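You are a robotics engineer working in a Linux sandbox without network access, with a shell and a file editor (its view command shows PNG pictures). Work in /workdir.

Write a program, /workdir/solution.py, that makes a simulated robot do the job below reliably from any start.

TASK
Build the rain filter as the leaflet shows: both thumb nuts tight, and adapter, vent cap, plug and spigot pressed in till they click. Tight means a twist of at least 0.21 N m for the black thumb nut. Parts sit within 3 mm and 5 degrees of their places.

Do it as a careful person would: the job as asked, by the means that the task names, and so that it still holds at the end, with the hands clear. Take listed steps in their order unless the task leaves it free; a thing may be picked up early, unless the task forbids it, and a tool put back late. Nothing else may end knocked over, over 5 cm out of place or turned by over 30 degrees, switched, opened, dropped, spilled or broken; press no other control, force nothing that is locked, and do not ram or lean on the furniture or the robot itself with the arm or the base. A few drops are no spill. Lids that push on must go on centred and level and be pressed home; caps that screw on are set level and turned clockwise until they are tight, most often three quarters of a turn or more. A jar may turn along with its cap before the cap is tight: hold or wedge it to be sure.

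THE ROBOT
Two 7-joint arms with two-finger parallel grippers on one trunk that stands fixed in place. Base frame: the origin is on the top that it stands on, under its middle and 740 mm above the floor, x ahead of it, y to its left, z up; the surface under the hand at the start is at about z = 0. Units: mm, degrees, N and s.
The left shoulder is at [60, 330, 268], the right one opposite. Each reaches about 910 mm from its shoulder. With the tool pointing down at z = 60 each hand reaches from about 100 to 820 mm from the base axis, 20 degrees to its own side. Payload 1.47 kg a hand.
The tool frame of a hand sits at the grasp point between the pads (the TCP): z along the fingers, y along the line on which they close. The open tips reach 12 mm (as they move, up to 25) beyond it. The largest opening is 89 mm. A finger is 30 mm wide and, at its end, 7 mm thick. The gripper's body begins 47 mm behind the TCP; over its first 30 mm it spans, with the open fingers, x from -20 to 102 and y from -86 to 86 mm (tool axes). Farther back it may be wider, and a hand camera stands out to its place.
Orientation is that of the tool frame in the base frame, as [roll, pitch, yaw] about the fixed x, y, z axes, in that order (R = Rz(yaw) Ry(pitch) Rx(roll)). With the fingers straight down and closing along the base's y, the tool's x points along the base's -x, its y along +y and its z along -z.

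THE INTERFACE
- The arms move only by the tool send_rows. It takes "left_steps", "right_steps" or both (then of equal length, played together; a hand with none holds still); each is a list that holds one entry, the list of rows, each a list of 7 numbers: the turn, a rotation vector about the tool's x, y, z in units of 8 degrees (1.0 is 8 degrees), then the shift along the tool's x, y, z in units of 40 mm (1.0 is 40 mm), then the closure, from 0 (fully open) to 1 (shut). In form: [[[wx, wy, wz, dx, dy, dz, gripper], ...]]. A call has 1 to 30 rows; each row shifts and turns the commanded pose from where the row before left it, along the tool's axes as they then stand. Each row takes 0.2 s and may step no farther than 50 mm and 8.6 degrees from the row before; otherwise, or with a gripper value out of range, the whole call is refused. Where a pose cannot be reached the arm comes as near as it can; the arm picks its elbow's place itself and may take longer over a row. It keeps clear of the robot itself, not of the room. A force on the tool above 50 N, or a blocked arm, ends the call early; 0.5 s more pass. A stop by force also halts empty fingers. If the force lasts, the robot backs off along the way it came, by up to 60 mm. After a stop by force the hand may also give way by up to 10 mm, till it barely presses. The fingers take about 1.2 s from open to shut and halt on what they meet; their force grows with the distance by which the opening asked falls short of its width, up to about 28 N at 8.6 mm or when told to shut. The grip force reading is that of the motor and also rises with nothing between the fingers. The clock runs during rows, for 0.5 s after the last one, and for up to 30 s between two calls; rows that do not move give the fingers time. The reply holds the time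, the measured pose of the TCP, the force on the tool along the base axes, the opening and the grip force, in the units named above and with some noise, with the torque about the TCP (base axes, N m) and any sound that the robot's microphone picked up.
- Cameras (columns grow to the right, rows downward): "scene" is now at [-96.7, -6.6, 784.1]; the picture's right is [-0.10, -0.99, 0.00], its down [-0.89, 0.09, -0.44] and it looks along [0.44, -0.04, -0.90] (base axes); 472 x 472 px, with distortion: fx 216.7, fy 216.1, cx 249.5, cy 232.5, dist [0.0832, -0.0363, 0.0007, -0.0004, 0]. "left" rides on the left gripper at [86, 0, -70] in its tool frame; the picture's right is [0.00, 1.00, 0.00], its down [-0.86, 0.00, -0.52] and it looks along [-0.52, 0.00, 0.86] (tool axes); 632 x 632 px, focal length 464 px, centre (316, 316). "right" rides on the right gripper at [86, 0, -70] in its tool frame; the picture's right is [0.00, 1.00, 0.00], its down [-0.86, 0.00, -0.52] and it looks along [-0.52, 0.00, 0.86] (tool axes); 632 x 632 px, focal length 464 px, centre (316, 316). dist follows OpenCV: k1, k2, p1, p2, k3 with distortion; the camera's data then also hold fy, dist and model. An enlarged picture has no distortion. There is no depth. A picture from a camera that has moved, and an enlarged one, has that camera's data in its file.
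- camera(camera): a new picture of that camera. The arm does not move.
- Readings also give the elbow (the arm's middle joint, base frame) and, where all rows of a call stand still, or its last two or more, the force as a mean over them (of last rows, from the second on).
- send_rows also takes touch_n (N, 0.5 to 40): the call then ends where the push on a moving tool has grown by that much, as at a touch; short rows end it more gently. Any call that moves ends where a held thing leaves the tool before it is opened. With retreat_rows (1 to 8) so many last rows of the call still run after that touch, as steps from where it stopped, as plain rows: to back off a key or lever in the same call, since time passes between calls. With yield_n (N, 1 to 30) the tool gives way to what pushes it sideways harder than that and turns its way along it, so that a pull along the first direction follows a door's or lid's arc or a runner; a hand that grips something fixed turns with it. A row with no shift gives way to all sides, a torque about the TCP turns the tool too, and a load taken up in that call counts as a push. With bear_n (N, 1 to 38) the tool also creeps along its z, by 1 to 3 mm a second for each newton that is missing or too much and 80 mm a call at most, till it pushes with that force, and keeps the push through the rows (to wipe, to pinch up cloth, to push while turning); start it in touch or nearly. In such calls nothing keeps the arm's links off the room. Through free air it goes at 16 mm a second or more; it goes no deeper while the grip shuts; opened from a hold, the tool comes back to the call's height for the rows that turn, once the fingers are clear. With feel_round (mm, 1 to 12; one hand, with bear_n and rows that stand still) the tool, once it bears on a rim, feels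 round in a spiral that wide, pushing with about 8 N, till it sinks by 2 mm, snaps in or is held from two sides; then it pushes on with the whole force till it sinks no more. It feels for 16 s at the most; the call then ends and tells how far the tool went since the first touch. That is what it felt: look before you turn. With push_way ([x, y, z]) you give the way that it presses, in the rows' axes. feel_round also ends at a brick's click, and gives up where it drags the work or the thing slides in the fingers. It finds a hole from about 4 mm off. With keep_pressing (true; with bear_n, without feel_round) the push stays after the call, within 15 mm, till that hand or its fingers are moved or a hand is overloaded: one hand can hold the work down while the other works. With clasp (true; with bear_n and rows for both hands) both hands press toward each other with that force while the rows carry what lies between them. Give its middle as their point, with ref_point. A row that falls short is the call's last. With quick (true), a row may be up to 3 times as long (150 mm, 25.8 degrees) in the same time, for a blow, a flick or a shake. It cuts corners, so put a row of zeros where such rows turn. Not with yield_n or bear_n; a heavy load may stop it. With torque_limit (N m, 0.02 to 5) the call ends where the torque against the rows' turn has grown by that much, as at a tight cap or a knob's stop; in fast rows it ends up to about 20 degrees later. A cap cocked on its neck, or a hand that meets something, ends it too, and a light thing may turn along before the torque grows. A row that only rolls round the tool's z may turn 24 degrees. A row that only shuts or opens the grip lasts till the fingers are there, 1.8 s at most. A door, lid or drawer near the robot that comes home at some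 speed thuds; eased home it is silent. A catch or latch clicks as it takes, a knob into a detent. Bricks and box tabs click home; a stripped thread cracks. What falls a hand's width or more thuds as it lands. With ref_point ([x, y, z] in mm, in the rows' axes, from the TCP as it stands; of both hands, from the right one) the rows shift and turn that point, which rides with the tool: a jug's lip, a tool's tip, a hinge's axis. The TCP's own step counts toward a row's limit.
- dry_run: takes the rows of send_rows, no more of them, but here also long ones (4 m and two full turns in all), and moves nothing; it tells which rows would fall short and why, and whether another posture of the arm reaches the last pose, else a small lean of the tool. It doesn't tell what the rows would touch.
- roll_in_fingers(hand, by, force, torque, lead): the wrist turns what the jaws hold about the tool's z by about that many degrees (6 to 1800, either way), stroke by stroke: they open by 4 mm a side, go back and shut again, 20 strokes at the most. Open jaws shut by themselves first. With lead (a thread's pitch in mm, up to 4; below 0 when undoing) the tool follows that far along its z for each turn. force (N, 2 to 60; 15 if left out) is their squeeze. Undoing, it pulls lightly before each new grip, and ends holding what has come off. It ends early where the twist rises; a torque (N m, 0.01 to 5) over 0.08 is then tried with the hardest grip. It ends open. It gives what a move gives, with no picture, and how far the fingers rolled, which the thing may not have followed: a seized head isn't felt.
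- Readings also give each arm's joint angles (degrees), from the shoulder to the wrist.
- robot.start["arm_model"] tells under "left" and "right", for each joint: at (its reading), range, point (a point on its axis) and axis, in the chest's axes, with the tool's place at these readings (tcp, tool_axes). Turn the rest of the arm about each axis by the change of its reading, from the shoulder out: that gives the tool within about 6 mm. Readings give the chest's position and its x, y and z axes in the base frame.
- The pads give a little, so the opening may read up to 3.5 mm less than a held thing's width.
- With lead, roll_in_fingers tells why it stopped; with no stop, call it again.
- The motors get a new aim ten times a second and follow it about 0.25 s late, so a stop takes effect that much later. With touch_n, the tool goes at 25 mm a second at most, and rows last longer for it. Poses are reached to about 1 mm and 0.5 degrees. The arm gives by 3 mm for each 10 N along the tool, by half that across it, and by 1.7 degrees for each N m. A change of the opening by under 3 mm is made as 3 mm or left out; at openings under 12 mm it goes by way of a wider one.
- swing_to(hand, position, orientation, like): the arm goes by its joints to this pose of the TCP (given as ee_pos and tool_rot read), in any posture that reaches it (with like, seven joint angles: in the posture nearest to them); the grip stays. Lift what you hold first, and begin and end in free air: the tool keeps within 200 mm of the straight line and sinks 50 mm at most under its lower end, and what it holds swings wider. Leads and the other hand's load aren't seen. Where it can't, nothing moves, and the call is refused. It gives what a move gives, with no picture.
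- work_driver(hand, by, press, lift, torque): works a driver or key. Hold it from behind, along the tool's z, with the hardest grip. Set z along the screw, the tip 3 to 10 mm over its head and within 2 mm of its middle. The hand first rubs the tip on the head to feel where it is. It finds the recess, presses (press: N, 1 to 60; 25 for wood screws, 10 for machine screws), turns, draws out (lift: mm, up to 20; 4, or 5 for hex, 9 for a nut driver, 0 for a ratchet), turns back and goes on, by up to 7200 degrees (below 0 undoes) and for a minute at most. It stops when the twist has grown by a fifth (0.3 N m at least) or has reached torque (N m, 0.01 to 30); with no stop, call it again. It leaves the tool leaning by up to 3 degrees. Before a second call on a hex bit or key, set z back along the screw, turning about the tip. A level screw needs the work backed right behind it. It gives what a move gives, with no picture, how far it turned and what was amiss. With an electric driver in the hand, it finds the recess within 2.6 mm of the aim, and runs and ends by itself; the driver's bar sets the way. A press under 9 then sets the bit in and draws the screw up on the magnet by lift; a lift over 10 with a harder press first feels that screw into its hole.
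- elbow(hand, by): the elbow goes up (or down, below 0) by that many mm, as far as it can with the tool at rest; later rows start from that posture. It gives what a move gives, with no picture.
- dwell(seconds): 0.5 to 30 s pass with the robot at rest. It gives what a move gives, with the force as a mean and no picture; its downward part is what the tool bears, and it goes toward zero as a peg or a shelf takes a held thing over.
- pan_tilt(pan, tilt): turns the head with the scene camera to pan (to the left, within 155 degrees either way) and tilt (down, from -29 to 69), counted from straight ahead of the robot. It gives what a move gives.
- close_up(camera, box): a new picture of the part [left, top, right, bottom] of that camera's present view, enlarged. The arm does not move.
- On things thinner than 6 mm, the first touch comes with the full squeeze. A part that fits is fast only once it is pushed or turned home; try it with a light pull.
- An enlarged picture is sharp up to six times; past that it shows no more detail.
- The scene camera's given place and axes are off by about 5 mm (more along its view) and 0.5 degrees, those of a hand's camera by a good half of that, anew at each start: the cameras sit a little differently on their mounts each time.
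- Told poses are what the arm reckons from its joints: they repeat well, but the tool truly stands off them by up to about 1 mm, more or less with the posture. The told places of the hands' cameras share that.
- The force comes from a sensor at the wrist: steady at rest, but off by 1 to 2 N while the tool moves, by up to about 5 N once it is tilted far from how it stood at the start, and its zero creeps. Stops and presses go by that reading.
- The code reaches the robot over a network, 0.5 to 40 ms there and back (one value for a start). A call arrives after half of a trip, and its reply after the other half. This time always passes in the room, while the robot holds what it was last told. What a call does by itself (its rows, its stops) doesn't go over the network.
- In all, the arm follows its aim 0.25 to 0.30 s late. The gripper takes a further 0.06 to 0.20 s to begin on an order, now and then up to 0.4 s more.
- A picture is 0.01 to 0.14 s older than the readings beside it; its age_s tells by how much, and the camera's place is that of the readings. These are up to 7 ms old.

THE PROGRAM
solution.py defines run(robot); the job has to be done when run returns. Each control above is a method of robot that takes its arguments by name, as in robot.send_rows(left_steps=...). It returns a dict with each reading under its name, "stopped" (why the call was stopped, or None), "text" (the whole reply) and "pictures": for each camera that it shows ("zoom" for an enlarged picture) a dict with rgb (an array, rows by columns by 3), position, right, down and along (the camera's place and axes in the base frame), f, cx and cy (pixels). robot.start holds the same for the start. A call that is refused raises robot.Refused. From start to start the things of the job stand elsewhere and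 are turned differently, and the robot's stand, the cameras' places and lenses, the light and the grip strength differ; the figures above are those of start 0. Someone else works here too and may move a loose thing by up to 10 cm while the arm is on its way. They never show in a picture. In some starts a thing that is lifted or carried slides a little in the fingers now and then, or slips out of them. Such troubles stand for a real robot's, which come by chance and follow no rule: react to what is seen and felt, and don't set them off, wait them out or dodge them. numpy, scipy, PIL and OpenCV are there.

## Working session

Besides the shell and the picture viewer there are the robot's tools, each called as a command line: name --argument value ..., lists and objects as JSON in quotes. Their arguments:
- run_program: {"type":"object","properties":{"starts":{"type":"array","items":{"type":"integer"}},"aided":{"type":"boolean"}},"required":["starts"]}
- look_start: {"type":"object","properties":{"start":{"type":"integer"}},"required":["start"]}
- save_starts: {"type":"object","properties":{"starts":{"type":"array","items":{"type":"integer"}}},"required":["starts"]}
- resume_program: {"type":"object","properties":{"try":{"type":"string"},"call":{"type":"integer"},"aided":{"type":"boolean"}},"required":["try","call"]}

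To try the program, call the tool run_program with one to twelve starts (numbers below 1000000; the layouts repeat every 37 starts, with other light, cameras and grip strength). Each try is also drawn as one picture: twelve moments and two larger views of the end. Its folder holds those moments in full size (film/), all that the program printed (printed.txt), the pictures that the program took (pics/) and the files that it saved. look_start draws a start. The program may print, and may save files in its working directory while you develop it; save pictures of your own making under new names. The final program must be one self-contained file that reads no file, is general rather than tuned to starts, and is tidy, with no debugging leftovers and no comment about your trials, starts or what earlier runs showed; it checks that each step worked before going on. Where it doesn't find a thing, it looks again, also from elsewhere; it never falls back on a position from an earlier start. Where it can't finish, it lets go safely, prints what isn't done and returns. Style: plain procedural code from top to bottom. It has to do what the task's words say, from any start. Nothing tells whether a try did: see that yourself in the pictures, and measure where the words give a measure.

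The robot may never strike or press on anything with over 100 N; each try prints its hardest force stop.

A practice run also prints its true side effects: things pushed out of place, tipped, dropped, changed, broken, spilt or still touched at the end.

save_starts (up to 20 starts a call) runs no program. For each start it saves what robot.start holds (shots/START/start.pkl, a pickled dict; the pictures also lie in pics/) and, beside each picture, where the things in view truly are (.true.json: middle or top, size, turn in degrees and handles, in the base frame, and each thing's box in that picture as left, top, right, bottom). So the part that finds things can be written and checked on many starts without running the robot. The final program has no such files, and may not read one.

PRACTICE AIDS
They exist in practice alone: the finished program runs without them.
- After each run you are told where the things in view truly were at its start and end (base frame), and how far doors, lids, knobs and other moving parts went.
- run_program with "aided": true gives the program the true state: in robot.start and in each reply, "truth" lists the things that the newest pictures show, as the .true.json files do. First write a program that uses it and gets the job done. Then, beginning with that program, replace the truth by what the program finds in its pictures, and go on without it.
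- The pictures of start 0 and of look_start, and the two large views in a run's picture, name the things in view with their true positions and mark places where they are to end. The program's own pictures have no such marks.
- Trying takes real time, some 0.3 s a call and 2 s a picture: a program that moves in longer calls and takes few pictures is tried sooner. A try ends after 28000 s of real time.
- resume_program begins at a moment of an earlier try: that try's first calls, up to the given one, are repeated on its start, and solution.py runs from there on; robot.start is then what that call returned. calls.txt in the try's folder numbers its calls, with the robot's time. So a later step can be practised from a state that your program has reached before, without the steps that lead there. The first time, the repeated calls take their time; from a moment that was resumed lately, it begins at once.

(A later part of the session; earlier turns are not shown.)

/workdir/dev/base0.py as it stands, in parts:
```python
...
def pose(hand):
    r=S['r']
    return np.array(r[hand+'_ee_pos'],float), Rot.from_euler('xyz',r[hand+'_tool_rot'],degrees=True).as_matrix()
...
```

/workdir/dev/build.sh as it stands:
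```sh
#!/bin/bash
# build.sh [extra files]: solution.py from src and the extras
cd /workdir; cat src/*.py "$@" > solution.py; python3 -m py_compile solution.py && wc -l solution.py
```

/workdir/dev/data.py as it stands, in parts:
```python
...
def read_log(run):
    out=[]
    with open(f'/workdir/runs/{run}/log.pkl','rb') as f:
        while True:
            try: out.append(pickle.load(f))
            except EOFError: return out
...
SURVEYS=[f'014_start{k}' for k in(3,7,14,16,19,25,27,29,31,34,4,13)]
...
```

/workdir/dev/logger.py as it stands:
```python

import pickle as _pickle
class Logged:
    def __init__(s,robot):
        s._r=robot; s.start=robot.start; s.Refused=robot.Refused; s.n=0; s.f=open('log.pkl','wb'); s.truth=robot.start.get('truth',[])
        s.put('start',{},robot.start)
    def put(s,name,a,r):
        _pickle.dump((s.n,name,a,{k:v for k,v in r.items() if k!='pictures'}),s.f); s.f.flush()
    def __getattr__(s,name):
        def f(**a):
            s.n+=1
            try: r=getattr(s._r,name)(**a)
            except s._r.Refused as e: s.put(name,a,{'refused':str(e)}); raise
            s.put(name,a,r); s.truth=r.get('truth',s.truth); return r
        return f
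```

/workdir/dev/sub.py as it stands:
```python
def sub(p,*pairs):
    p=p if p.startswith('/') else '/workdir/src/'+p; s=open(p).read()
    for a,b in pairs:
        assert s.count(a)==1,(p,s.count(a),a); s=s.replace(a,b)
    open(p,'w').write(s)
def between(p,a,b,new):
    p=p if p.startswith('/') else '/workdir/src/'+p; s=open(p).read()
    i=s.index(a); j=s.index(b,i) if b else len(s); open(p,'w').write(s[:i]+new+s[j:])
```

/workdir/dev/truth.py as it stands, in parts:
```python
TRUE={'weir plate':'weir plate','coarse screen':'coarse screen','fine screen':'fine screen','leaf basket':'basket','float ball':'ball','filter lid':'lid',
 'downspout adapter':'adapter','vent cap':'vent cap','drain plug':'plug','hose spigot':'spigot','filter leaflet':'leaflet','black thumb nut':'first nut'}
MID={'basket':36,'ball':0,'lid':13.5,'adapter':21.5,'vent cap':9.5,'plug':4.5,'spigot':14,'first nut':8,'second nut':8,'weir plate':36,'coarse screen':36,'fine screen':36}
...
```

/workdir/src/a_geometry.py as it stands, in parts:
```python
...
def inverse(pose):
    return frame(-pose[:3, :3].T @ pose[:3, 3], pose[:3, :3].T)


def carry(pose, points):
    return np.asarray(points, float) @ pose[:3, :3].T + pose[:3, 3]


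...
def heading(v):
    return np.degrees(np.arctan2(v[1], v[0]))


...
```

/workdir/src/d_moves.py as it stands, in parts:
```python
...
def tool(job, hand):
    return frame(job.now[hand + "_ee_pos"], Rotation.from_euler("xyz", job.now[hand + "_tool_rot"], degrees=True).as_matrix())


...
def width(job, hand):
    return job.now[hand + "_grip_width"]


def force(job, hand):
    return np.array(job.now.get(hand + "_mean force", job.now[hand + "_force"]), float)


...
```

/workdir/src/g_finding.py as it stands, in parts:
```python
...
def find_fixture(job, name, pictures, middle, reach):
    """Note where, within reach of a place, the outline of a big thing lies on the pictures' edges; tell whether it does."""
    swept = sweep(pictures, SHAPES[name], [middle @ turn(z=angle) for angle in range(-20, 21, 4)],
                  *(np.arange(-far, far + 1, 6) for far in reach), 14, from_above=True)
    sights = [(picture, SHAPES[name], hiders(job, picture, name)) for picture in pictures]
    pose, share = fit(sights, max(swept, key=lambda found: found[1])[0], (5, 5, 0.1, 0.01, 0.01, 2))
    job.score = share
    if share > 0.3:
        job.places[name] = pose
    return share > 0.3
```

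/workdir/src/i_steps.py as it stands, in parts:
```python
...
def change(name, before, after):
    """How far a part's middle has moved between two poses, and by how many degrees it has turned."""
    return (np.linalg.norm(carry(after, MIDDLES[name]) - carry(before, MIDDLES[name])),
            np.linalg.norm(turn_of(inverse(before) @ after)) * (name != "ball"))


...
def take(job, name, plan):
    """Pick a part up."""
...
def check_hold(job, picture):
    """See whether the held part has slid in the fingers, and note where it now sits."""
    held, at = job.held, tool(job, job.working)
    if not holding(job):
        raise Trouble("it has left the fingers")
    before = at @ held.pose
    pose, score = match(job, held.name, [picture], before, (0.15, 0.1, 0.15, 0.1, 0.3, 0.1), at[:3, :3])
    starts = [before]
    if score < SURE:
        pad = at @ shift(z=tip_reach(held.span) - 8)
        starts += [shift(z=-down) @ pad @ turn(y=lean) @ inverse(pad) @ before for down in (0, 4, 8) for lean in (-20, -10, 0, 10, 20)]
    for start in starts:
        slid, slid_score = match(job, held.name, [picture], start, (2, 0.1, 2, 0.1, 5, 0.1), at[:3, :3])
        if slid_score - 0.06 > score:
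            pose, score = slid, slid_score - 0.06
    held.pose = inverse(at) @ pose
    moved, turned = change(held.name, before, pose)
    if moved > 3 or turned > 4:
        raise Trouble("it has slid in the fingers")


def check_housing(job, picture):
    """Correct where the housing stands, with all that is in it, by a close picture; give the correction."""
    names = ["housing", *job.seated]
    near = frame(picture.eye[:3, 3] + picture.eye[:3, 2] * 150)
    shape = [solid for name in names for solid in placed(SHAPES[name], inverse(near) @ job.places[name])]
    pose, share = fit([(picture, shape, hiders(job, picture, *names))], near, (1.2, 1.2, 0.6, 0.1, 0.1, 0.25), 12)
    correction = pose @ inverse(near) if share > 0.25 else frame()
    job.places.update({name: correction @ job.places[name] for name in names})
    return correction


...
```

```bash
cd /workdir && cat > dev/debug.py <<'EOF'

import time as _time, copy as _copy, os as _os, traceback as _tb
np.set_printoptions(precision=1, suppress=True, linewidth=160)
_J = [None]
def _p(*a):
    j = _J[0]
    print(f"[{j.robot.n} {j.now['time_s']:.0f}s]" if j else '', *a, flush=True)
def _true(job, name, near):
    best = None
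    for t in job.robot.truth:
        if TRUE.get(t['name']) == (name if name not in NUTS else 'first nut'):
            d = np.linalg.norm(np.array(t['centre']) - near)
            if best is None or d < best[0]: best = (d, t)
    return best and best[1]
def _err(job, name, pose):
    if name not in MID: return ''
    c = carry(pose, [0, 0, MID[name]]); t = _true(job, name, c)
    if not t: return f'at {c}'
    return f"at {c} err {c - np.array(t['centre'])} tilt {np.degrees(np.arccos(np.clip(pose[2,2],-1,1))):.0f}/{t['tilt']:.0f}"
def _wrap(fname, after=None, before=None):
    f = globals()[fname]
    def g(*a, **k):
        if hasattr(a[0], 'robot'): _J[0] = a[0]
        if before: before(*a, **k)
        t = _time.process_time()
        try: r = f(*a, **k)
        except Trouble as e:
            _p(f'  !! {fname}: {e}'); raise
        if after: after(r, _time.process_time() - t, *a, **k)
        return r
    globals()[fname] = g
def _dump(job, tag):
    d = {k: v for k, v in vars(job).items() if k not in ('robot',)}
    d['now'] = {k: v for k, v in job.now.items() if k != 'pictures'}
    _pickle.dump((job.robot.n, tag, d), _states); _states.flush()
_states = open('states.pkl', 'wb')
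_wrap('find_part', lambda r, t, job, name, pics: _p(f'  find {name} n={len(pics)} {job.score:.2f} {t:.1f}s', _err(job, name, job.places[name]) if r else 'NONE'))
_wrap('find_fixture', lambda r, t, job, name, *a: _p(f'  fixture {name} {job.score:.2f} {t:.1f}s', (job.places[name][:3, 3], round(heading(job.places[name][:3, 0]), 1)) if r else 'NONE'))
_wrap('calibrate', lambda r, t, job: _p('  calibrated', job.working, job.working in job.calibrated, job.mounts[job.working][:3, 3]))
_wrap('mount', None, lambda job, name: (_p('== MOUNT', name), _dump(job, name)))
_wrap('look', None, lambda job: _dump(job, 'look'))
_wrap('plan_fetch', lambda r, t, job, name: _p(f'  plan {r[0].take.hand} lean {r[0].grip.lean} span {r[0].grip.span} open {r[0].take.opening:.0f} cost {r[0].cost:.1f} staged {r[1] is not None} {t:.1f}s'))
_wrap('take', lambda r, t, job, name, plan: _p(f'  took w={width(job, job.working)}', _err(job, name, tool(job, job.working) @ job.held.pose)))
_wrap('check_hold', lambda r, t, job, pic: _p(f'  hold {job.score}', _err(job, job.held.name, tool(job, job.working) @ job.held.pose)))
_wrap('check_housing', lambda r, t, job, pic: _p(f'  housing {job.score:.2f}', job.places['housing'][:3, 3], f"{heading(job.places['housing'][:3, 0]):.2f}"))
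_wrap('feel_toward', lambda r, t, job, *a, **k: _p(f'  feel short {r:.1f} F', force(job, job.working), job.now.get('heard') or ''))
_wrap('check_seat', lambda r, t, job, name, *a: _p('  seat', np.round(job.score, 2), _err(job, name, job.places[name])))
_wrap('put'); _wrap('press'); _wrap('screw'); _wrap('search', None, lambda job, name: _p('  search', name))
_run = run
def run(robot):
    try: _run(Logged(robot))
    except Exception: print(_tb.format_exc()); raise
    _p('END')
EOF
python3 - <<'EOF'
exec(open('/workdir/dev/sub.py').read())
sub('i_steps.py',("    held.pose = inverse(at) @ pose\n    moved, turned = change(held.name, before, pose)\n","    held.pose = inverse(at) @ pose\n    moved, turned = change(held.name, before, pose)\n    job.score = np.round([score, moved, turned], 2)\n"),
("    correction = pose @ inverse(near) if share","    job.score = share\n    correction = pose @ inverse(near) if share"))
EOF
cat > dev/dbg.sh <<'EOF'
#!/bin/bash
cd /workdir; dev/build.sh dev/logger.py dev/truth.py dev/debug.py "$@"
EOF
chmod +x dev/dbg.sh; dev/dbg.sh; python3 -c "
import pickle
exec(open('dev/data.py').read())
log=read_log(SURVEYS[0])
for n,name,a,r in log[:8]: print(n,name,[k for k in r])
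"
```

```text
1658 solution.py
0 start ['stopped', 'text', 'time_s', 'left_ee_pos', 'left_tool_rot', 'left_force', 'left_ft_torque', 'left_grip_width', 'left_grasp_force', 'left_joint angles', 'left_elbow', 'right_ee_pos', 'right_tool_rot', 'right_force', 'right_ft_torque', 'right_grip_width', 'right_grasp_force', 'right_joint angles', 'right_elbow', 'chest position', 'chest axes', 'head pan, tilt', 'truth', 'arm_model']
1 swing_to ['stopped', 'text', 'time_s', 'left_ee_pos', 'left_tool_rot', 'left_force', 'left_ft_torque', 'left_grip_width', 'left_grasp_force', 'left_joint angles', 'left_elbow', 'right_ee_pos', 'right_tool_rot', 'right_force', 'right_ft_torque', 'right_grip_width', 'right_grasp_force', 'right_joint angles', 'right_elbow', 'chest position', 'chest axes', 'head pan, tilt', 'truth']
2 swing_to ['stopped', 'text', 'time_s', 'left_ee_pos', 'left_tool_rot', 'left_force', 'left_ft_torque', 'left_grip_width', 'left_grasp_force', 'left_joint angles', 'left_elbow', 'right_ee_pos', 'right_tool_rot', 'right_force', 'right_ft_torque', 'right_grip_width', 'right_grasp_force', 'right_joint angles', 'right_elbow', 'chest position', 'chest axes', 'head pan, tilt', 'truth']
3 swing_to ['stopped', 'text', 'time_s', 'left_ee_pos', 'left_tool_rot', 'left_force', 'left_ft_torque', 'left_grip_width', 'left_grasp_force', 'left_joint angles', 'left_elbow', 'right_ee_pos', 'right_tool_rot', 'right_force', 'right_ft_torque', 'right_grip_width', 'right_grasp_force', 'right_joint angles', 'right_elbow', 'chest position', 'chest axes', 'head pan, tilt', 'truth']
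4 swing_to ['stopped', 'text', 'time_s', 'left_ee_pos', 'left_tool_rot', 'left_force', 'left_ft_torque', 'left_grip_width', 'left_grasp_force', 'left_joint angles', 'left_elbow', 'right_ee_pos', 'right_tool_rot', 'right_force', 'right_ft_torque', 'right_grip_width', 'right_grasp_force', 'right_joint angles', 'right_elbow', 'chest position', 'chest axes', 'head pan, tilt', 'truth']
5 swing_to ['stopped', 'text', 'time_s', 'left_ee_pos', 'left_tool_rot', 'left_force', 'left_ft_torque', 'left_grip_width', 'left_grasp_force', 'left_joint angles', 'left_elbow', 'right_ee_pos', 'right_tool_rot', 'right_force', 'right_ft_torque', 'right_grip_width', 'right_grasp_force', 'right_joint angles', 'right_elbow', 'chest position', 'chest axes', 'head pan, tilt', 'truth']
6 swing_to ['stopped', 'text', 'time_s', 'left_ee_pos', 'left_tool_rot', 'left_force', 'left_ft_torque', 'left_grip_width', 'left_grasp_force', 'left_joint angles', 'left_elbow', 'right_ee_pos', 'right_tool_rot', 'right_force', 'right_ft_torque', 'right_grip_width', 'right_grasp_force', 'right_joint angles', 'right_elbow', 'chest position', 'chest axes', 'head pan, tilt', 'truth']
7 send_rows ['stopped', 'text', 'time_s', 'left_ee_pos', 'left_tool_rot', 'left_force', 'left_mean force', 'left_ft_torque', 'left_grip_width', 'left_grasp_force', 'left_joint angles', 'left_elbow', 'right_ee_pos', 'right_tool_rot', 'right_force', 'right_mean force', 'right_ft_torque', 'right_grip_width', 'right_grasp_force', 'right_joint angles', 'right_elbow', "right joints allow a turn about the tool's z of", 'chest position', 'chest axes', 'head pan, tilt', 'truth']
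```

run_program --starts '[0,2,5]' --aided true

```text
start 0: the program ran to its end; ended at 1068 s after 722 calls; force stops 0; side effects: none; picture: runs/015_start0/film.png
truly, at the start (base frame, mm): weir plate middle [365.0, 200.0, 44.0], turned -90.0 degrees; coarse screen middle [365.0, 158.0, 44.0], turned -90.0 degrees; fine screen middle [365.0, 242.0, 44.0], turned -90.0 degrees; leaf basket middle [116.0, -92.0, 36.0], turned 15.0 degrees; float ball middle [392.0, -268.0, 26.0], turned -138.0 degrees; filter lid middle [390.0, -60.0, 64.0], turned -90.0 degrees; black thumb nut middle [510.0, -347.0, 8.0], turned 134.0 degrees; black thumb nut middle [190.0, -85.0, 8.0], turned -107.0 degrees; downspout adapter middle [127.0, 223.0, 22.0], turned -59.0 degrees; vent cap middle [45.0, -172.0, 10.0], turned -71.0 degrees; drain plug middle [242.0, -292.0, 25.0], turned -90.0 degrees; hose spigot middle [307.0, -318.0, 21.0], turned -68.0 degrees; filter leaflet middle [607.0, -22.0, 133.0], turned -81.0 degrees; cracked roller middle [245.0, -550.0, 20.0], turned -90.0 degrees
truly, at the end (base frame, mm): leaf basket middle [260.0, 12.0, 56.0], turned 44.0 degrees; filter lid middle [260.0, -61.0, 109.0], turned -90.0 degrees; black thumb nut middle [260.0, 78.0, 108.0], turned 179.0 degrees; black thumb nut middle [260.0, -198.0, 108.0], turned -27.0 degrees; downspout adapter middle [260.0, 11.0, 125.0], turned -58.0 degrees; vent cap middle [45.0, -172.0, 10.0], turned -71.0 degrees; drain plug middle [242.0, -292.0, 25.0], turned -90.0 degrees; hose spigot middle [307.0, -318.0, 21.0], turned -68.0 degrees
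 ] at [259.3  10.9 159.8] err [-0.7  0.9 -0.2] tilt 0/1
[510 778s]   housing 0.60 [259.6 -59.5  -0.4] 0.08
[514 781s]   hold [0.6 0.  0. ] at [260.   11.2 143.5] err [ 0.   0.2 -0.5] tilt 0/0
[514 781s]   housing 0.56 [259.7 -59.7  -0.4] 0.09
[520 788s]   feel short 4.1 F [0.1 0.  1.4] 
[523 791s]   housing 0.52 [259.5 -59.4  -0.6] 0.06
[523 791s]   seat [0.6 0.8 0.2] at [259.7  11.8 124.1] err [-0.3  0.8 -0.9] tilt 0/0
[531 801s]   housing 0.56 [259.6 -60.5  -0.2] 0.00
[536 808s]   feel short -0.4 F [0.2 0.5 0.4] 
[538 810s]   feel short 4.3 F [-0.2  0.   1.7] 
[546 822s]   !! press: it did not click
adapter: it did not click
[552 830s]   housing 0.51 [260.2 -60.3   0.1] 0.11
[557 836s]   feel short -0.4 F [0.2 0.6 0.6] 
[559 838s]   feel short 4.1 F [-0.3  0.3  1.6] 
[566 847s]   !! press: it did not click
adapter: it did not click
[577 868s]   housing 0.45 [259.9 -60.2   0. ] 0.12
[582 875s]   feel short -0.4 F [ 0.7 -0.5  0.5] 
[584 877s]   feel short 4.1 F [ 0.7 -0.1  1.5] 
[591 889s]   !! press: it did not click
adapter: it did not click
[597 897s]   housing 0.45 [260.2 -59.8  -0. ] 0.08
[598 900s]   feel short -0.1 F [ 0.7 -0.4  0.6] 
[600 903s]   feel short 4.2 F [ 0.2 -0.1  0.9] 
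[608 914s]   !! press: it did not click
adapter: it did not click
[613 921s]   housing 0.46 [259.8 -59.5   0. ] -0.05
[618 928s]   feel short -0.2 F [ 0.7 -0.5  0.5] 
[620 930s]   feel short 4.4 F [ 0.5 -0.1  1.2] 
[629 943s]   !! press: it did not click
adapter: it did not click
[634 947s]   housing 0.16 [259.8 -59.5   0. ] -0.05
[639 954s]   feel short 0.7 F [ 0.9 -0.4 -0.1] 
[641 956s]   feel short 0.1 F [ 0.7 -0.8  0.5] 
[649 966s]   !! press: it did not click
adapter: it did not click
[655 973s]   housing 0.32 [259.1 -59.9  -0.2] -0.14
[660 980s]   feel short 0.4 F [ 0.7 -0.5  0.5] 
[662 982s]   feel short -0.5 F [ 0.4 -0.7  0.5] 
[667 988s]   !! press: it did not click
adapter: it did not click
[673 994s]   housing 0.34 [259.5 -59.7  -0. ] -0.07
[678 1000s]   feel short 0.4 F [ 0.3 -0.5  0.3] 
[680 1002s]   feel short 2.3 F [1.3 0.  4. ] 
[687 1012s]   !! press: it did not click
adapter: it did not click
[701 1036s]   housing 0.43 [259.6 -60.3   0.2] 0.07
[706 1042s]   feel short 0.4 F [0.1 0.4 1.1] 
[708 1045s]   feel short 3.5 F [0.2 0.2 1.7] 
[717 1059s]   !! press: it did not click
adapter: it did not click
[717 1059s]   !! mount: the adapter could not be fitted
giving up: the adapter could not be fitted
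not done: adapter, vent cap, plug, spigot
[722 1068s] END

start 2: the program ran to its end; ended at 1141 s after 758 calls; force stops 0; side effects: none; picture: runs/015_start2/film.png
truly, at the start (base frame, mm): weir plate middle [365.0, 100.0, 44.0], turned -90.0 degrees; coarse screen middle [365.0, 58.0, 44.0], turned -90.0 degrees; fine screen middle [365.0, 142.0, 44.0], turned -90.0 degrees; leaf basket middle [173.0, -32.0, 36.0], turned 4.0 degrees; float ball middle [453.0, -347.0, 18.0], turned -110.0 degrees; filter lid middle [390.0, -160.0, 64.0], turned -90.0 degrees; black thumb nut middle [133.0, -112.0, 8.0], turned 147.0 degrees; black thumb nut middle [469.0, -270.0, 8.0], turned 16.0 degrees; downspout adapter middle [121.0, 140.0, 22.0], turned -57.0 degrees; vent cap middle [347.0, -408.0, 18.0], turned 179.0 degrees; filter leaflet middle [631.0, -75.0, 133.0], turned -95.0 degrees; brass thumb nut middle [250.0, -785.0, 113.0], turned -90.0 degrees
truly, at the end (base frame, mm): leaf basket middle [260.0, -87.0, 56.0], turned -41.0 degrees; filter lid middle [260.0, -160.0, 109.0], turned -90.0 degrees; black thumb nut middle [260.0, -298.0, 108.0], turned 110.0 degrees; black thumb nut middle [260.0, -22.0, 108.0], turned 89.0 degrees; downspout adapter middle [260.0, -88.0, 124.0], turned -89.0 degrees; vent cap middle [260.0, -242.0, 110.0], turned 166.0 degrees; drain plug middle [194.0, -88.0, 42.0], turned -90.0 degrees; hose spigot middle [183.0, -248.0, 27.0], turned -87.0 degrees
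] tilt 90/90
[659 975s]   housing 0.54 [ 260.6 -159.6   -0.3] 0.00
[665 982s]   feel short 2.6 F [-4.3  0.9 -3.1] 
[670 988s]   housing 0.50 [ 260.7 -159.7   -0.3] 0.11
[670 988s]   seat [0.7 0.7 0.4] at [193.3 -87.9  41.9] err [ 0.3  0.1 -0.1] tilt 90/90
[677 995s]   housing 0.53 [ 261.  -159.1   -0.4] 0.16
[682 1002s]   feel short 0.1 F [-0.2  0.7 -0.5] 
[684 1005s]   feel short 4.2 F [-1.3  0.8 -0.6] 
[695 1017s]   housing 0.51 [ 261.4 -159.3   -0.4] 0.12
[695 1017s]   seat [0.6 0.4 0.1] at [195.5 -87.5  41.8] err [ 1.5  0.5 -0.2] tilt 90/90
[695 1017s] == MOUNT spigot
[695 1017s]   plan right lean -90 span 26 open 48 cost 9.4 staged False 2.8s
[707 1040s]   find spigot n=1 0.62 0.1s at [ 233.  -463.3   25. ] err [-0.   0.7 -0. ] tilt 89/90
[709 1041s]   find spigot n=2 0.66 0.3s at [ 232.9 -463.3   25. ] err [-0.1  0.7 -0. ] tilt 89/90
[713 1047s]   feel short 0.1 F [ 0.1 -0.2 -0.5] 
[716 1050s]   took w=25.3 at [ 231.5 -464.    95.2] err [-0.5  1.  -0.8] tilt 90/90
[721 1057s]   hold [0.4 0.  0.1] at [ 159.8 -241.6   59.9] err [-1.2 -0.6 -0.1] tilt 90/90
[721 1057s]   housing 0.05 [ 261.4 -159.3   -0.4] 0.12
[723 1059s]   hold [0.4 0.  0.1] at [ 167.7 -242.1   59.6] err [-1.3 -0.1 -0.4] tilt 90/90
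[723 1059s]   housing 0.54 [ 259.9 -160.4    0.5] -0.04
[729 1067s]   feel short 7.9 F [ 0.4 -0.3 -1.1] 
[734 1082s]   housing 0.51 [ 259.5 -160.1    0.2] 0.04
[734 1082s]   !! check_seat: it does not sit in its place
spigot: it does not sit in its place
[734 1082s]   plan left lean -90 span 26 open 48 cost 4.7 staged False 1.6s
[751 1111s]   find spigot n=1 0.34 1.4s at [ 183.5 -247.4   25. ] err [ 0.5  0.6 -2. ] tilt 2/180
[751 1111s]   !! take: it lies otherwise than it seemed to
spigot: it lies otherwise than it seemed to
[751 1111s]   !! plan_fetch: no hand can take it
spigot: no hand can take it
[751 1111s]   !! plan_fetch: no hand can take it
spigot: no hand can take it
[751 1111s]   !! plan_fetch: no hand can take it
spigot: no hand can take it
[751 1111s]   !! plan_fetch: no hand can take it
spigot: no hand can take it
[751 1111s]   !! plan_fetch: no hand can take it
spigot: no hand can take it
[751 1111s]   !! plan_fetch: no hand can take it
spigot: no hand can take it
[751 1111s]   !! plan_fetch: no hand can take it
spigot: no hand can take it
[751 1111s]   !! plan_fetch: no hand can take it
spigot: no hand can take it
[751 1111s]   !! mount: the spigot could not be fitted
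giving up: the spigot could not be fitted
not done: spigot
[758 1141s] END

start 5: the program ran to its end; ended at 1079 s after 756 calls; force stops 1, the hardest at 105 N; side effects: filter inlet on the floor; picture: runs/015_start5/film.png
truly, at the start (base frame, mm): weir plate middle [365.0, 200.0, 44.0], turned -90.0 degrees; coarse screen middle [365.0, 158.0, 44.0], turned -90.0 degrees; fine screen middle [365.0, 242.0, 44.0], turned -90.0 degrees; leaf basket middle [103.0, 151.0, 36.0], turned 51.0 degrees; float ball middle [177.0, -227.0, 18.0], turned 172.0 degrees; filter lid middle [390.0, -60.0, 64.0], turned -90.0 degrees; black thumb nut middle [149.0, -147.0, 8.0], turned -138.0 degrees; black thumb nut middle [345.0, -459.0, 8.0], turned -24.0 degrees; downspout adapter middle [256.0, 248.0, 22.0], turned -159.0 degrees; vent cap middle [452.0, -238.0, 10.0], turned -128.0 degrees; drain plug middle [271.0, -313.0, 21.0], turned -87.0 degrees; hose spigot middle [233.0, -364.0, 25.0], turned -90.0 degrees; filter leaflet middle [617.0, -153.0, 133.0], turned -92.0 degrees
truly, at the end (base frame, mm): leaf basket middle [261.0, 12.0, 56.0], turned 36.0 degrees; filter lid middle [259.0, -61.0, 109.0], turned -90.0 degrees; black thumb nut middle [260.0, -198.0, 108.0], turned -102.0 degrees; black thumb nut middle [260.0, 78.0, 108.0], turned -73.0 degrees; downspout adapter middle [105.0, 135.0, -718.0], turned 59.0 degrees; vent cap middle [452.0, -238.0, 10.0], turned -128.0 degrees; drain plug middle [271.0, -313.0, 21.0], turned -87.0 degrees; hose spigot middle [233.0, -364.0, 25.0], turned -90.0 degrees
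.   -0.5] -0.04
[597 866s]   feel short 0.6 F [ 0.2  0.  -0.1] 
[599 868s]   feel short 4.9 F [0.5 0.  0.7] 
[608 883s]   !! press: it did not click
adapter: it did not click
[614 891s]   housing 0.52 [260.2 -59.9  -0.1] -0.07
[619 897s]   feel short -0.5 F [ 0.5 -0.1 -0.4] 
[621 900s]   feel short 4.5 F [0.5 0.  0.7] 
[632 914s]   !! press: it did not click
adapter: it did not click
[638 922s]   housing 0.54 [260.4 -59.5  -0.3] 0.15
[643 928s]   feel short -0.5 F [ 0.1  0.2 -0.4] 
[645 931s]   feel short 4.0 F [0.  0.3 0.7] 
[658 950s]   !! press: the hand was stopped: stopped in row 2 (left hand): the held thing left the tool; the commanded pose is now the measured one
adapter: the hand was stopped: stopped in row 2 (left hand): the held thing left the tool; the commanded pose is now the measured one
[665 957s]   housing 0.19 [260.4 -59.5  -0.3] 0.15
[670 963s]   feel short 0.7 F [0.5 0.6 2.5] 
[672 966s]   feel short -1.2 F [ 0.3  0.  -0.7] 
[681 978s]   !! press: the hand was stopped: stopped in row 2 (left hand): the held thing left the tool; the commanded pose is now the measured one
adapter: the hand was stopped: stopped in row 2 (left hand): the held thing left the tool; the commanded pose is now the measured one
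[688 987s]   housing 0.36 [259.  -59.7  -0.1] 0.04
[690 989s]   !! press: the hand was stopped: stopped in row 2 (left hand): the force on the tool passed its limit at 105 N (the readings are from after the stop); the commanded pose is now the measured one
adapter: the hand was stopped: stopped in row 2 (left hand): the force on the tool passed its limit at 105 N (the readings are from after the stop); the commanded pose is now the measured one
[697 996s]   housing 0.29 [259.4 -59.4  -0.3] 0.05
[702 1003s]   feel short -0.4 F [ 0.4 -0.1 -0.1] 
[704 1005s]   feel short 0.2 F [ 0.7 -0.3  0.1] 
[709 1011s]   !! press: it did not click
adapter: it did not click
[721 1033s]   housing 0.36 [260.4 -60.   -0.4] 0.01
[726 1040s]   feel short 0.1 F [-0.5 -1.4 -0.1] 
[728 1042s]   feel short 0.3 F [-0.3 -1.6 -0.2] 
[734 1049s]   !! press: it did not click
adapter: it did not click
[739 1055s]   housing 0.32 [260.1 -59.7  -0.5] -0.01
[744 1061s]   feel short 0.2 F [-0.6 -1.1 -0.1] 
[746 1064s]   feel short -0.1 F [-0.3 -1.6 -0.6] 
[751 1069s]   !! press: it did not click
adapter: it did not click
[751 1069s]   !! mount: the adapter could not be fitted
giving up: the adapter could not be fitted
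not done: adapter, vent cap, plug, spigot
[756 1079s] END
```

```bash
cd /workdir && head -150 runs/015_start0/printed.txt | cut -c1-150
```

```text
[12 21s]   calibrated right True [ 90.6  -2.7 -72.7]
[29 43s]   calibrated left True [ 88.1   2.2 -77.6]
[36 48s]   fixture housing 0.80 5.1s (array([259.5, -60.3,   0. ]), np.float64(-0.0))
[36 48s]   fixture lid 0.60 0.5s (array([389.3, -60.1,  50. ]), np.float64(-0.0))
[36 48s]   fixture rack 0.55 0.3s (array([364.3, 201.9,   0. ]), np.float64(0.1))
[36 48s]   fixture board 0.72 0.4s (array([ 304.5, -328.3,    0. ]), np.float64(0.1))
[36 48s]   fixture leaflet 0.81 0.8s (array([513.1, -34.1,   0. ]), np.float64(8.7))
[76 100s]   find ball n=9 0.82 0.4s at [ 391.5 -266.9   26. ] err [-0.5  1.1 -0. ] tilt 0/0
[76 100s]   find basket n=9 0.60 0.7s at [116.1 -90.4  36.1] err [0.1 1.6 0.1] tilt 0/0
[76 100s]   find coarse screen n=9 0.85 0.7s at [365.1 158.8  44. ] err [0.1 0.8 0. ] tilt 0/0
[76 100s]   find fine screen n=9 0.54 0.7s at [365.2 242.8  45.6] err [0.2 0.8 1.6] tilt 1/0
[76 100s]   find weir plate n=9 0.35 7.2s at [364.8 200.7  44. ] err [-0.2  0.7  0. ] tilt 0/0
[76 100s]   find plug n=9 0.57 1.1s at [ 241.8 -290.2   25.6] err [-0.2  1.8  0.6] tilt 90/90
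[76 100s]   find spigot n=9 0.57 1.4s at [ 306.6 -316.2   20.9] err [-0.4  1.8 -0.1] tilt 90/90
[76 100s]   find first nut n=9 0.55 0.7s at [ 509.8 -346.     8. ] err [-0.2  1.   0. ] tilt 0/0
[76 100s]   find second nut n=9 0.52 0.7s at [190.2 -84.3   8.1] err [0.2 0.7 0.1] tilt 0/0
[76 100s]   find adapter n=9 0.64 5.0s at [127.4 223.4  21.5] err [ 0.4  0.4 -0.5] tilt 0/0
[76 100s]   find vent cap n=9 0.28 9.6s at [ 542.8 -185.6   29.5] err [497.8 -13.6  19.5] tilt 0/0
[76 100s] == MOUNT basket
[76 100s]   plan left lean 0 span 56 open 78 cost 4.7 staged False 0.8s
[85 146s]   find basket n=1 0.61 0.1s at [115.7 -90.8  36. ] err [-0.3  1.2 -0. ] tilt 0/0
[87 148s]   find basket n=2 0.59 0.2s at [115.6 -91.   35.9] err [-0.4  1.  -0.1] tilt 0/0
[92 154s]   feel short 0.2 F [ 0.1 -0.1  0. ] 
[95 158s]   took w=54.5 at [116.  -91.  105.3] err [ 0.   1.  -0.7] tilt 0/0
[102 164s]   hold [0.7 0.  0. ] at [259.5  11.2 140.2] err [-0.5  1.2 -0.8] tilt 0/1
[102 164s]   housing 0.85 [259.6 -58.6  -0.4] -0.00
[104 166s]   hold [0.7 0.  0. ] at [259.7  13.8  74.8] err [-0.3  0.8 -0.2] tilt 0/0
[104 166s]   housing 0.69 [259.7 -59.   -0.4] -0.03
[110 173s]   feel short 4.2 F [-0.2  0.3  0.7] 
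[113 176s]   housing 0.84 [259.4 -58.9  -0.3] 0.01
[113 176s]   seat [0.7 0.8 0.2] at [259.5  13.1  55.8] err [-0.5  1.1 -0.2] tilt 0/0
[113 176s] == MOUNT ball
[113 176s]   plan left lean 0 span 36 open 58 cost 2.3 staged False 0.4s
[119 183s]   find ball n=1 0.90 0.0s at [ 391.5 -267.6   26. ] err [-0.5  0.4 -0. ] tilt 0/0
[121 184s]   find ball n=2 0.87 0.1s at [ 391.8 -267.8   26. ] err [-0.2  0.2 -0. ] tilt 0/0
[126 190s]   feel short -0.4 F [0.3 0.3 0.3] 
[129 194s]   took w=36.0 at [ 392.5 -267.6   96.1] err [-0.5  0.4 -0.9] tilt 0/0
[134 198s]   hold [0.7 0.3 0. ] at [ 259.3 -141.2  127.1] err [0.3 0.8 0.1] tilt 0/0
[134 198s]   housing 0.73 [260.1 -59.    0.4] -0.08
[139 203s]   hold [0.6 0.6 0. ] at [ 259.6 -141.3   68.9] err [ 0.6  1.7 -1.1] tilt 0/0
[139 203s]   housing 0.63 [260.1 -59.2   0.3] -0.10
[145 209s]   feel short 0.1 F [ 0.   0.1 -0.1] 
[148 212s]   housing 0.70 [259.9 -58.7   0.1] -0.12
[148 212s]   seat [0.8 0.5 0. ] at [ 259.8 -140.9   37.8] err [-1.2  1.1 -0.2] tilt 30/2
[148 212s] == MOUNT weir plate
[148 212s]   plan left lean 0 span 6 open 28 cost 3.1 staged False 0.1s
[153 217s]   find weir plate n=1 0.55 0.1s at [364.6 200.4  44. ] err [-0.4  0.4  0. ] tilt 0/0
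[155 218s]   find weir plate n=2 0.51 0.2s at [364.1 200.3  44. ] err [-0.9  0.3  0. ] tilt 0/0
[160 224s]   feel short 0.6 F [ 0.3  0.3 -0.2] 
[163 228s]   took w=6.0 at [364.7 200.8 114.7] err [-0.3  0.8 -0.3] tilt 0/0
[166 230s]   hold [0.5 0.  0.1] at [260.1 -39.5 156.4] err [-0.9  0.5  0.4] tilt 0/0
[166 230s]   housing 0.80 [258.9 -59.4   0. ] -0.11
[171 234s]   hold [0.5 0.1 0.1] at [259.6 -39.4 136.2] err [-0.4  0.6  0.2] tilt 0/0
[171 234s]   housing 0.79 [259.1 -59.7  -0.2] -0.13
[177 246s]   feel short 4.4 F [0.1 0.7 0.6] 
[180 249s]   housing 0.79 [259.3 -59.6  -0.2] -0.18
[180 249s]   seat [0.5 0.2 0.3] at [259.4 -39.9  55.8] err [-0.6  0.1 -0.2] tilt 0/0
[180 249s] == MOUNT coarse screen
[180 249s]   plan left lean 0 span 6 open 28 cost 2.9 staged False 0.1s
[184 254s]   find coarse screen n=1 0.91 0.1s at [364.6 158.5  44. ] err [-0.4  0.5  0. ] tilt 0/0
[189 258s]   find coarse screen n=2 0.87 0.2s at [364.7 158.4  44. ] err [-0.3  0.4  0. ] tilt 0/0
[190 261s]   feel short -0.4 F [0.1 0.1 0.3] 
[193 264s]   took w=6.0 at [365.  159.1 114.4] err [-0.   0.1 12.4] tilt 0/0
[200 270s]   !! check_hold: it has slid in the fingers
[200 270s]   !! put: it has slid in the fingers
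coarse screen: it has slid in the fingers
[203 276s]   hold [0.5 0.  0.1] at [259.3 -70.5 156.2] err [0.3 0.5 2.2] tilt 0/3
[203 276s]   housing 0.76 [260.4 -59.4  -0.2] -0.09
[206 278s]   hold [0.5 0.  0.1] at [261.  -70.  136.2] err [ 1.  -0.   3.2] tilt 0/3
[206 278s]   housing 0.76 [260.8 -59.4  -0.2] -0.06
[212 287s]   feel short 48.4 F [ 1.1  0.4 -0.2] 
[217 297s]   housing 0.76 [260.5 -59.6  -0.3] -0.01
[217 297s]   seat [0.8 0.4 0.1] at [260.6 -69.8  55.7] err [ 0.6  0.2 -0.3] tilt 0/0
[217 297s] == MOUNT fine screen
[217 297s]   plan left lean 0 span 6 open 28 cost 2.8 staged False 0.1s
[221 303s]   find fine screen n=1 0.62 0.1s at [365.  242.8  45.6] err [-0.   0.8  1.6] tilt 1/0
[223 304s]   find fine screen n=2 0.60 0.2s at [365.3 242.6  45.6] err [0.3 0.6 1.6] tilt 1/0
[228 310s]   feel short -0.1 F [0.4 0.  0.4] 
[231 313s]   took w=6.0 at [364.8 242.7 115.9] err [-0.2  0.7  1.9] tilt 1/1
[238 322s]   hold [0.4 0.1 0.1] at [260.3 -99.9 155.7] err [0.3 0.1 1.7] tilt 0/1
[238 322s]   housing 0.78 [259.1 -59.4  -0.3] -0.11
[243 327s]   hold [0.5 0.  0.1] at [258.8 -99.4 135.9] err [-0.2  0.6  1.9] tilt 0/1
[243 327s]   housing 0.77 [259.  -59.4  -0.1] -0.12
[249 338s]   feel short 6.4 F [0.8 0.5 1.1] 
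[252 341s]   housing 0.79 [259.2 -59.4  -0.3] -0.10
[252 341s]   seat [0.8 0.7 0.3] at [259.3 -99.7  55.6] err [-0.7  0.3 -0.4] tilt 0/0
[252 341s] == MOUNT lid
[252 341s]   plan left lean 0 span 12 open 34 cost 2.4 staged False 0.1s
[257 347s]   find lid n=1 0.63 0.3s at [390.  -59.   63.4] err [ 0.   1.  -0.6] tilt 0/0
[259 349s]   find lid n=2 0.68 0.7s at [390.  -59.1  63.2] err [-0.   0.9 -0.8] tilt 0/0
[264 356s]   feel short -0.2 F [0.4 0.  0.3] 
[267 359s]   took w=12.0 at [389.1 -59.7 132.8] err [ 0.1  1.3 -0.2] tilt 0/0
[272 364s]   hold [0.6 0.1 0. ] at [259.7 -60.  153.4] err [-0.3  1.  -0.6] tilt 0/0
[272 364s]   housing 0.07 [259.2 -59.4  -0.3] -0.10
[274 366s]   hold [0.6 0.  0. ] at [259.1 -59.9 133.1] err [ 0.1  1.1 -0.9] tilt 0/0
[274 366s]   housing 0.08 [259.2 -59.4  -0.3] -0.10
[280 374s]   feel short 3.8 F [ 0.4  0.  -0.3] 
[283 376s]   housing 0.32 [259.9 -58.4  -0.3] -0.04
[283 376s]   seat [0.6 0.7 0.1] at [260.4 -59.4 107.9] err [ 0.4  1.6 -1.1] tilt 0/0
[283 376s] == MOUNT first nut
[283 376s]   plan right lean 0 span 29.4 open 51 cost 2.8 staged False 0.4s
[294 398s]   find first nut n=1 0.67 0.1s at [ 509.9 -347.1    8. ] err [-0.1 -0.1  0. ] tilt 0/0
[298 401s]   find first nut n=2 0.62 0.2s at [ 509.8 -347.3    8.1] err [-0.2 -0.3  0.1] tilt 0/0
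[303 408s]   feel short 0.1 F [0.3 0.5 0.2] 
[306 411s]   took w=28.8 at [ 509.5 -347.1   78.2] err [-0.5 -0.1  0.2] tilt 0/0
[312 417s]   hold [0.5 0.  0. ] at [260.6  79.3 150.9] err [-0.4  0.3 -0.1] tilt 0/0
[312 417s]   housing 0.65 [259.5 -60.1  -0.3] 0.02
[317 421s]   hold [0.5 0.  0. ] at [259.9  76.6 127.7] err [-0.1 -0.4 -0.3] tilt 1/0
[317 421s]   housing 0.73 [259.3 -60.4  -0.2] -0.06
[323 428s]   feel short 4.0 F [0.5 1.  0.6] 
[326 431s]   housing 0.65 [259.5 -60.4  -0.3] -0.00
[326 431s]   seat [0.4 0.5 0.2] at [259.7  77.3 115.5] err [-0.3 -0.7  0.5] tilt 0/0
[333 438s]   housing 0.67 [259.5 -60.4  -0.2] 0.03
[338 444s]   feel short 0.0 F [0.2 0.6 0.2] 
[384 544s]   housing 0.63 [259.9 -60.4  -0.1] 0.08
[384 544s]   seat [0.4 0.5 0.2] at [259.9  77.5 108.1] err [-0.1 -0.5  0.1] tilt 0/0
[384 544s] == MOUNT second nut
[384 544s]   plan left lean -12 span 29.4 open 51 cost 5.7 staged False 0.5s
[396 564s]   find second nut n=1 0.41 1.8s at [191.  -84.6   8.1] err [1.  0.4 0.1] tilt 0/0
[401 570s]   find second nut n=2 0.40 5.1s at [190.8 -84.6   8. ] err [0.8 0.4 0. ] tilt 0/0
[406 581s]   feel short -0.2 F [ 0.2 -0.3 -0.2] 
[409 584s]   took w=29.1 at [190.9 -85.1  78.1] err [ 0.9 -0.1  0.1] tilt 0/0
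[413 589s]   hold [0.5 0.  0. ] at [ 260.6 -198.5  150. ] err [ 0.6  0.5 -0. ] tilt 0/0
[413 589s]   housing 0.58 [260.  -58.7   0.4] -0.02
[415 591s]   hold [0.5 0.  0. ] at [ 260.  -196.3  127.7] err [ 0.   0.7 -0.3] tilt 0/1
[415 591s]   housing 0.47 [259.6 -58.8   0.4] 0.03
[421 598s]   feel short 3.7 F [ 0.4 -0.3  0.4] 
[424 600s]   housing 0.62 [259.6 -58.4   0.6] 0.02
[424 600s]   seat [0.5 0.3 0. ] at [ 259.7 -196.8  115.7] err [-0.3  1.2  0.7] tilt 0/0
[433 610s]   housing 0.49 [259.4 -58.6   0.2] 0.07
[438 616s]   feel short -0.5 F [ 0.4 -0.4  0.2] 
[483 715s]   housing 0.68 [259.2 -59.7  -0.2] 0.01
[483 715s]   seat [0.6 0.5 0.1] at [ 259.3 -197.9  107.5] err [-0.7  0.1 -0.5] tilt 0/0
[483 715s] == MOUNT adapter
[483 715s]   plan right lean -25 span 80.6 open 89 cost 10.4 staged False 1.8s
[496 744s]   find adapter n=1 0.45 15.0s at [126.7 222.3  21.4] err [-0.3 -0.7 -0.6] tilt 0/0
[498 760s]   find adapter n=2 0.47 0.4s at [126.6 222.5  21.2] err [-0.4 -0.5 -0.8] tilt 0/0
[499 763s]   feel short -0.2 F [0.2 0.4 0.8] 
[502 766s]   took w=80.8 at [126.3 224.   90.9] err [-0.7 -0.   3.9] tilt 1/2
[505 770s]   !! check_hold: it has slid in the fingers
[505 770s]   !! put: it has slid in the fingers
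adapter: it has slid in the fingers
[510 778s]   hold [0.6 0.  0. ] at [259.3  10.9 159.8] err [-0.7  0.9 -0.2] tilt 0/1
[510 778s]   housing 0.60 [259.6 -59.5  -0.4] 0.08
[514 781s]   hold [0.6 0.  0. ] at [260.   11.2 143.5] err [ 0.   0.2 -0.5] tilt 0/0
[514 781s]   housing 0.56 [259.7 -59.7  -0.4] 0.09
[520 788s]   feel short 4.1 F [0.1 0.  1.4] 
[523 791s]   housing 0.52 [259.5 -59.4  -0.6] 0.06
[523 791s]   seat [0.6 0.8 0.2] at [259.7  11.8 124.1] err [-0.3  0.8 -0.9] tilt 0/0
[531 801s]   housing 0.56 [259.6 -60.5  -0.2] 0.00
```

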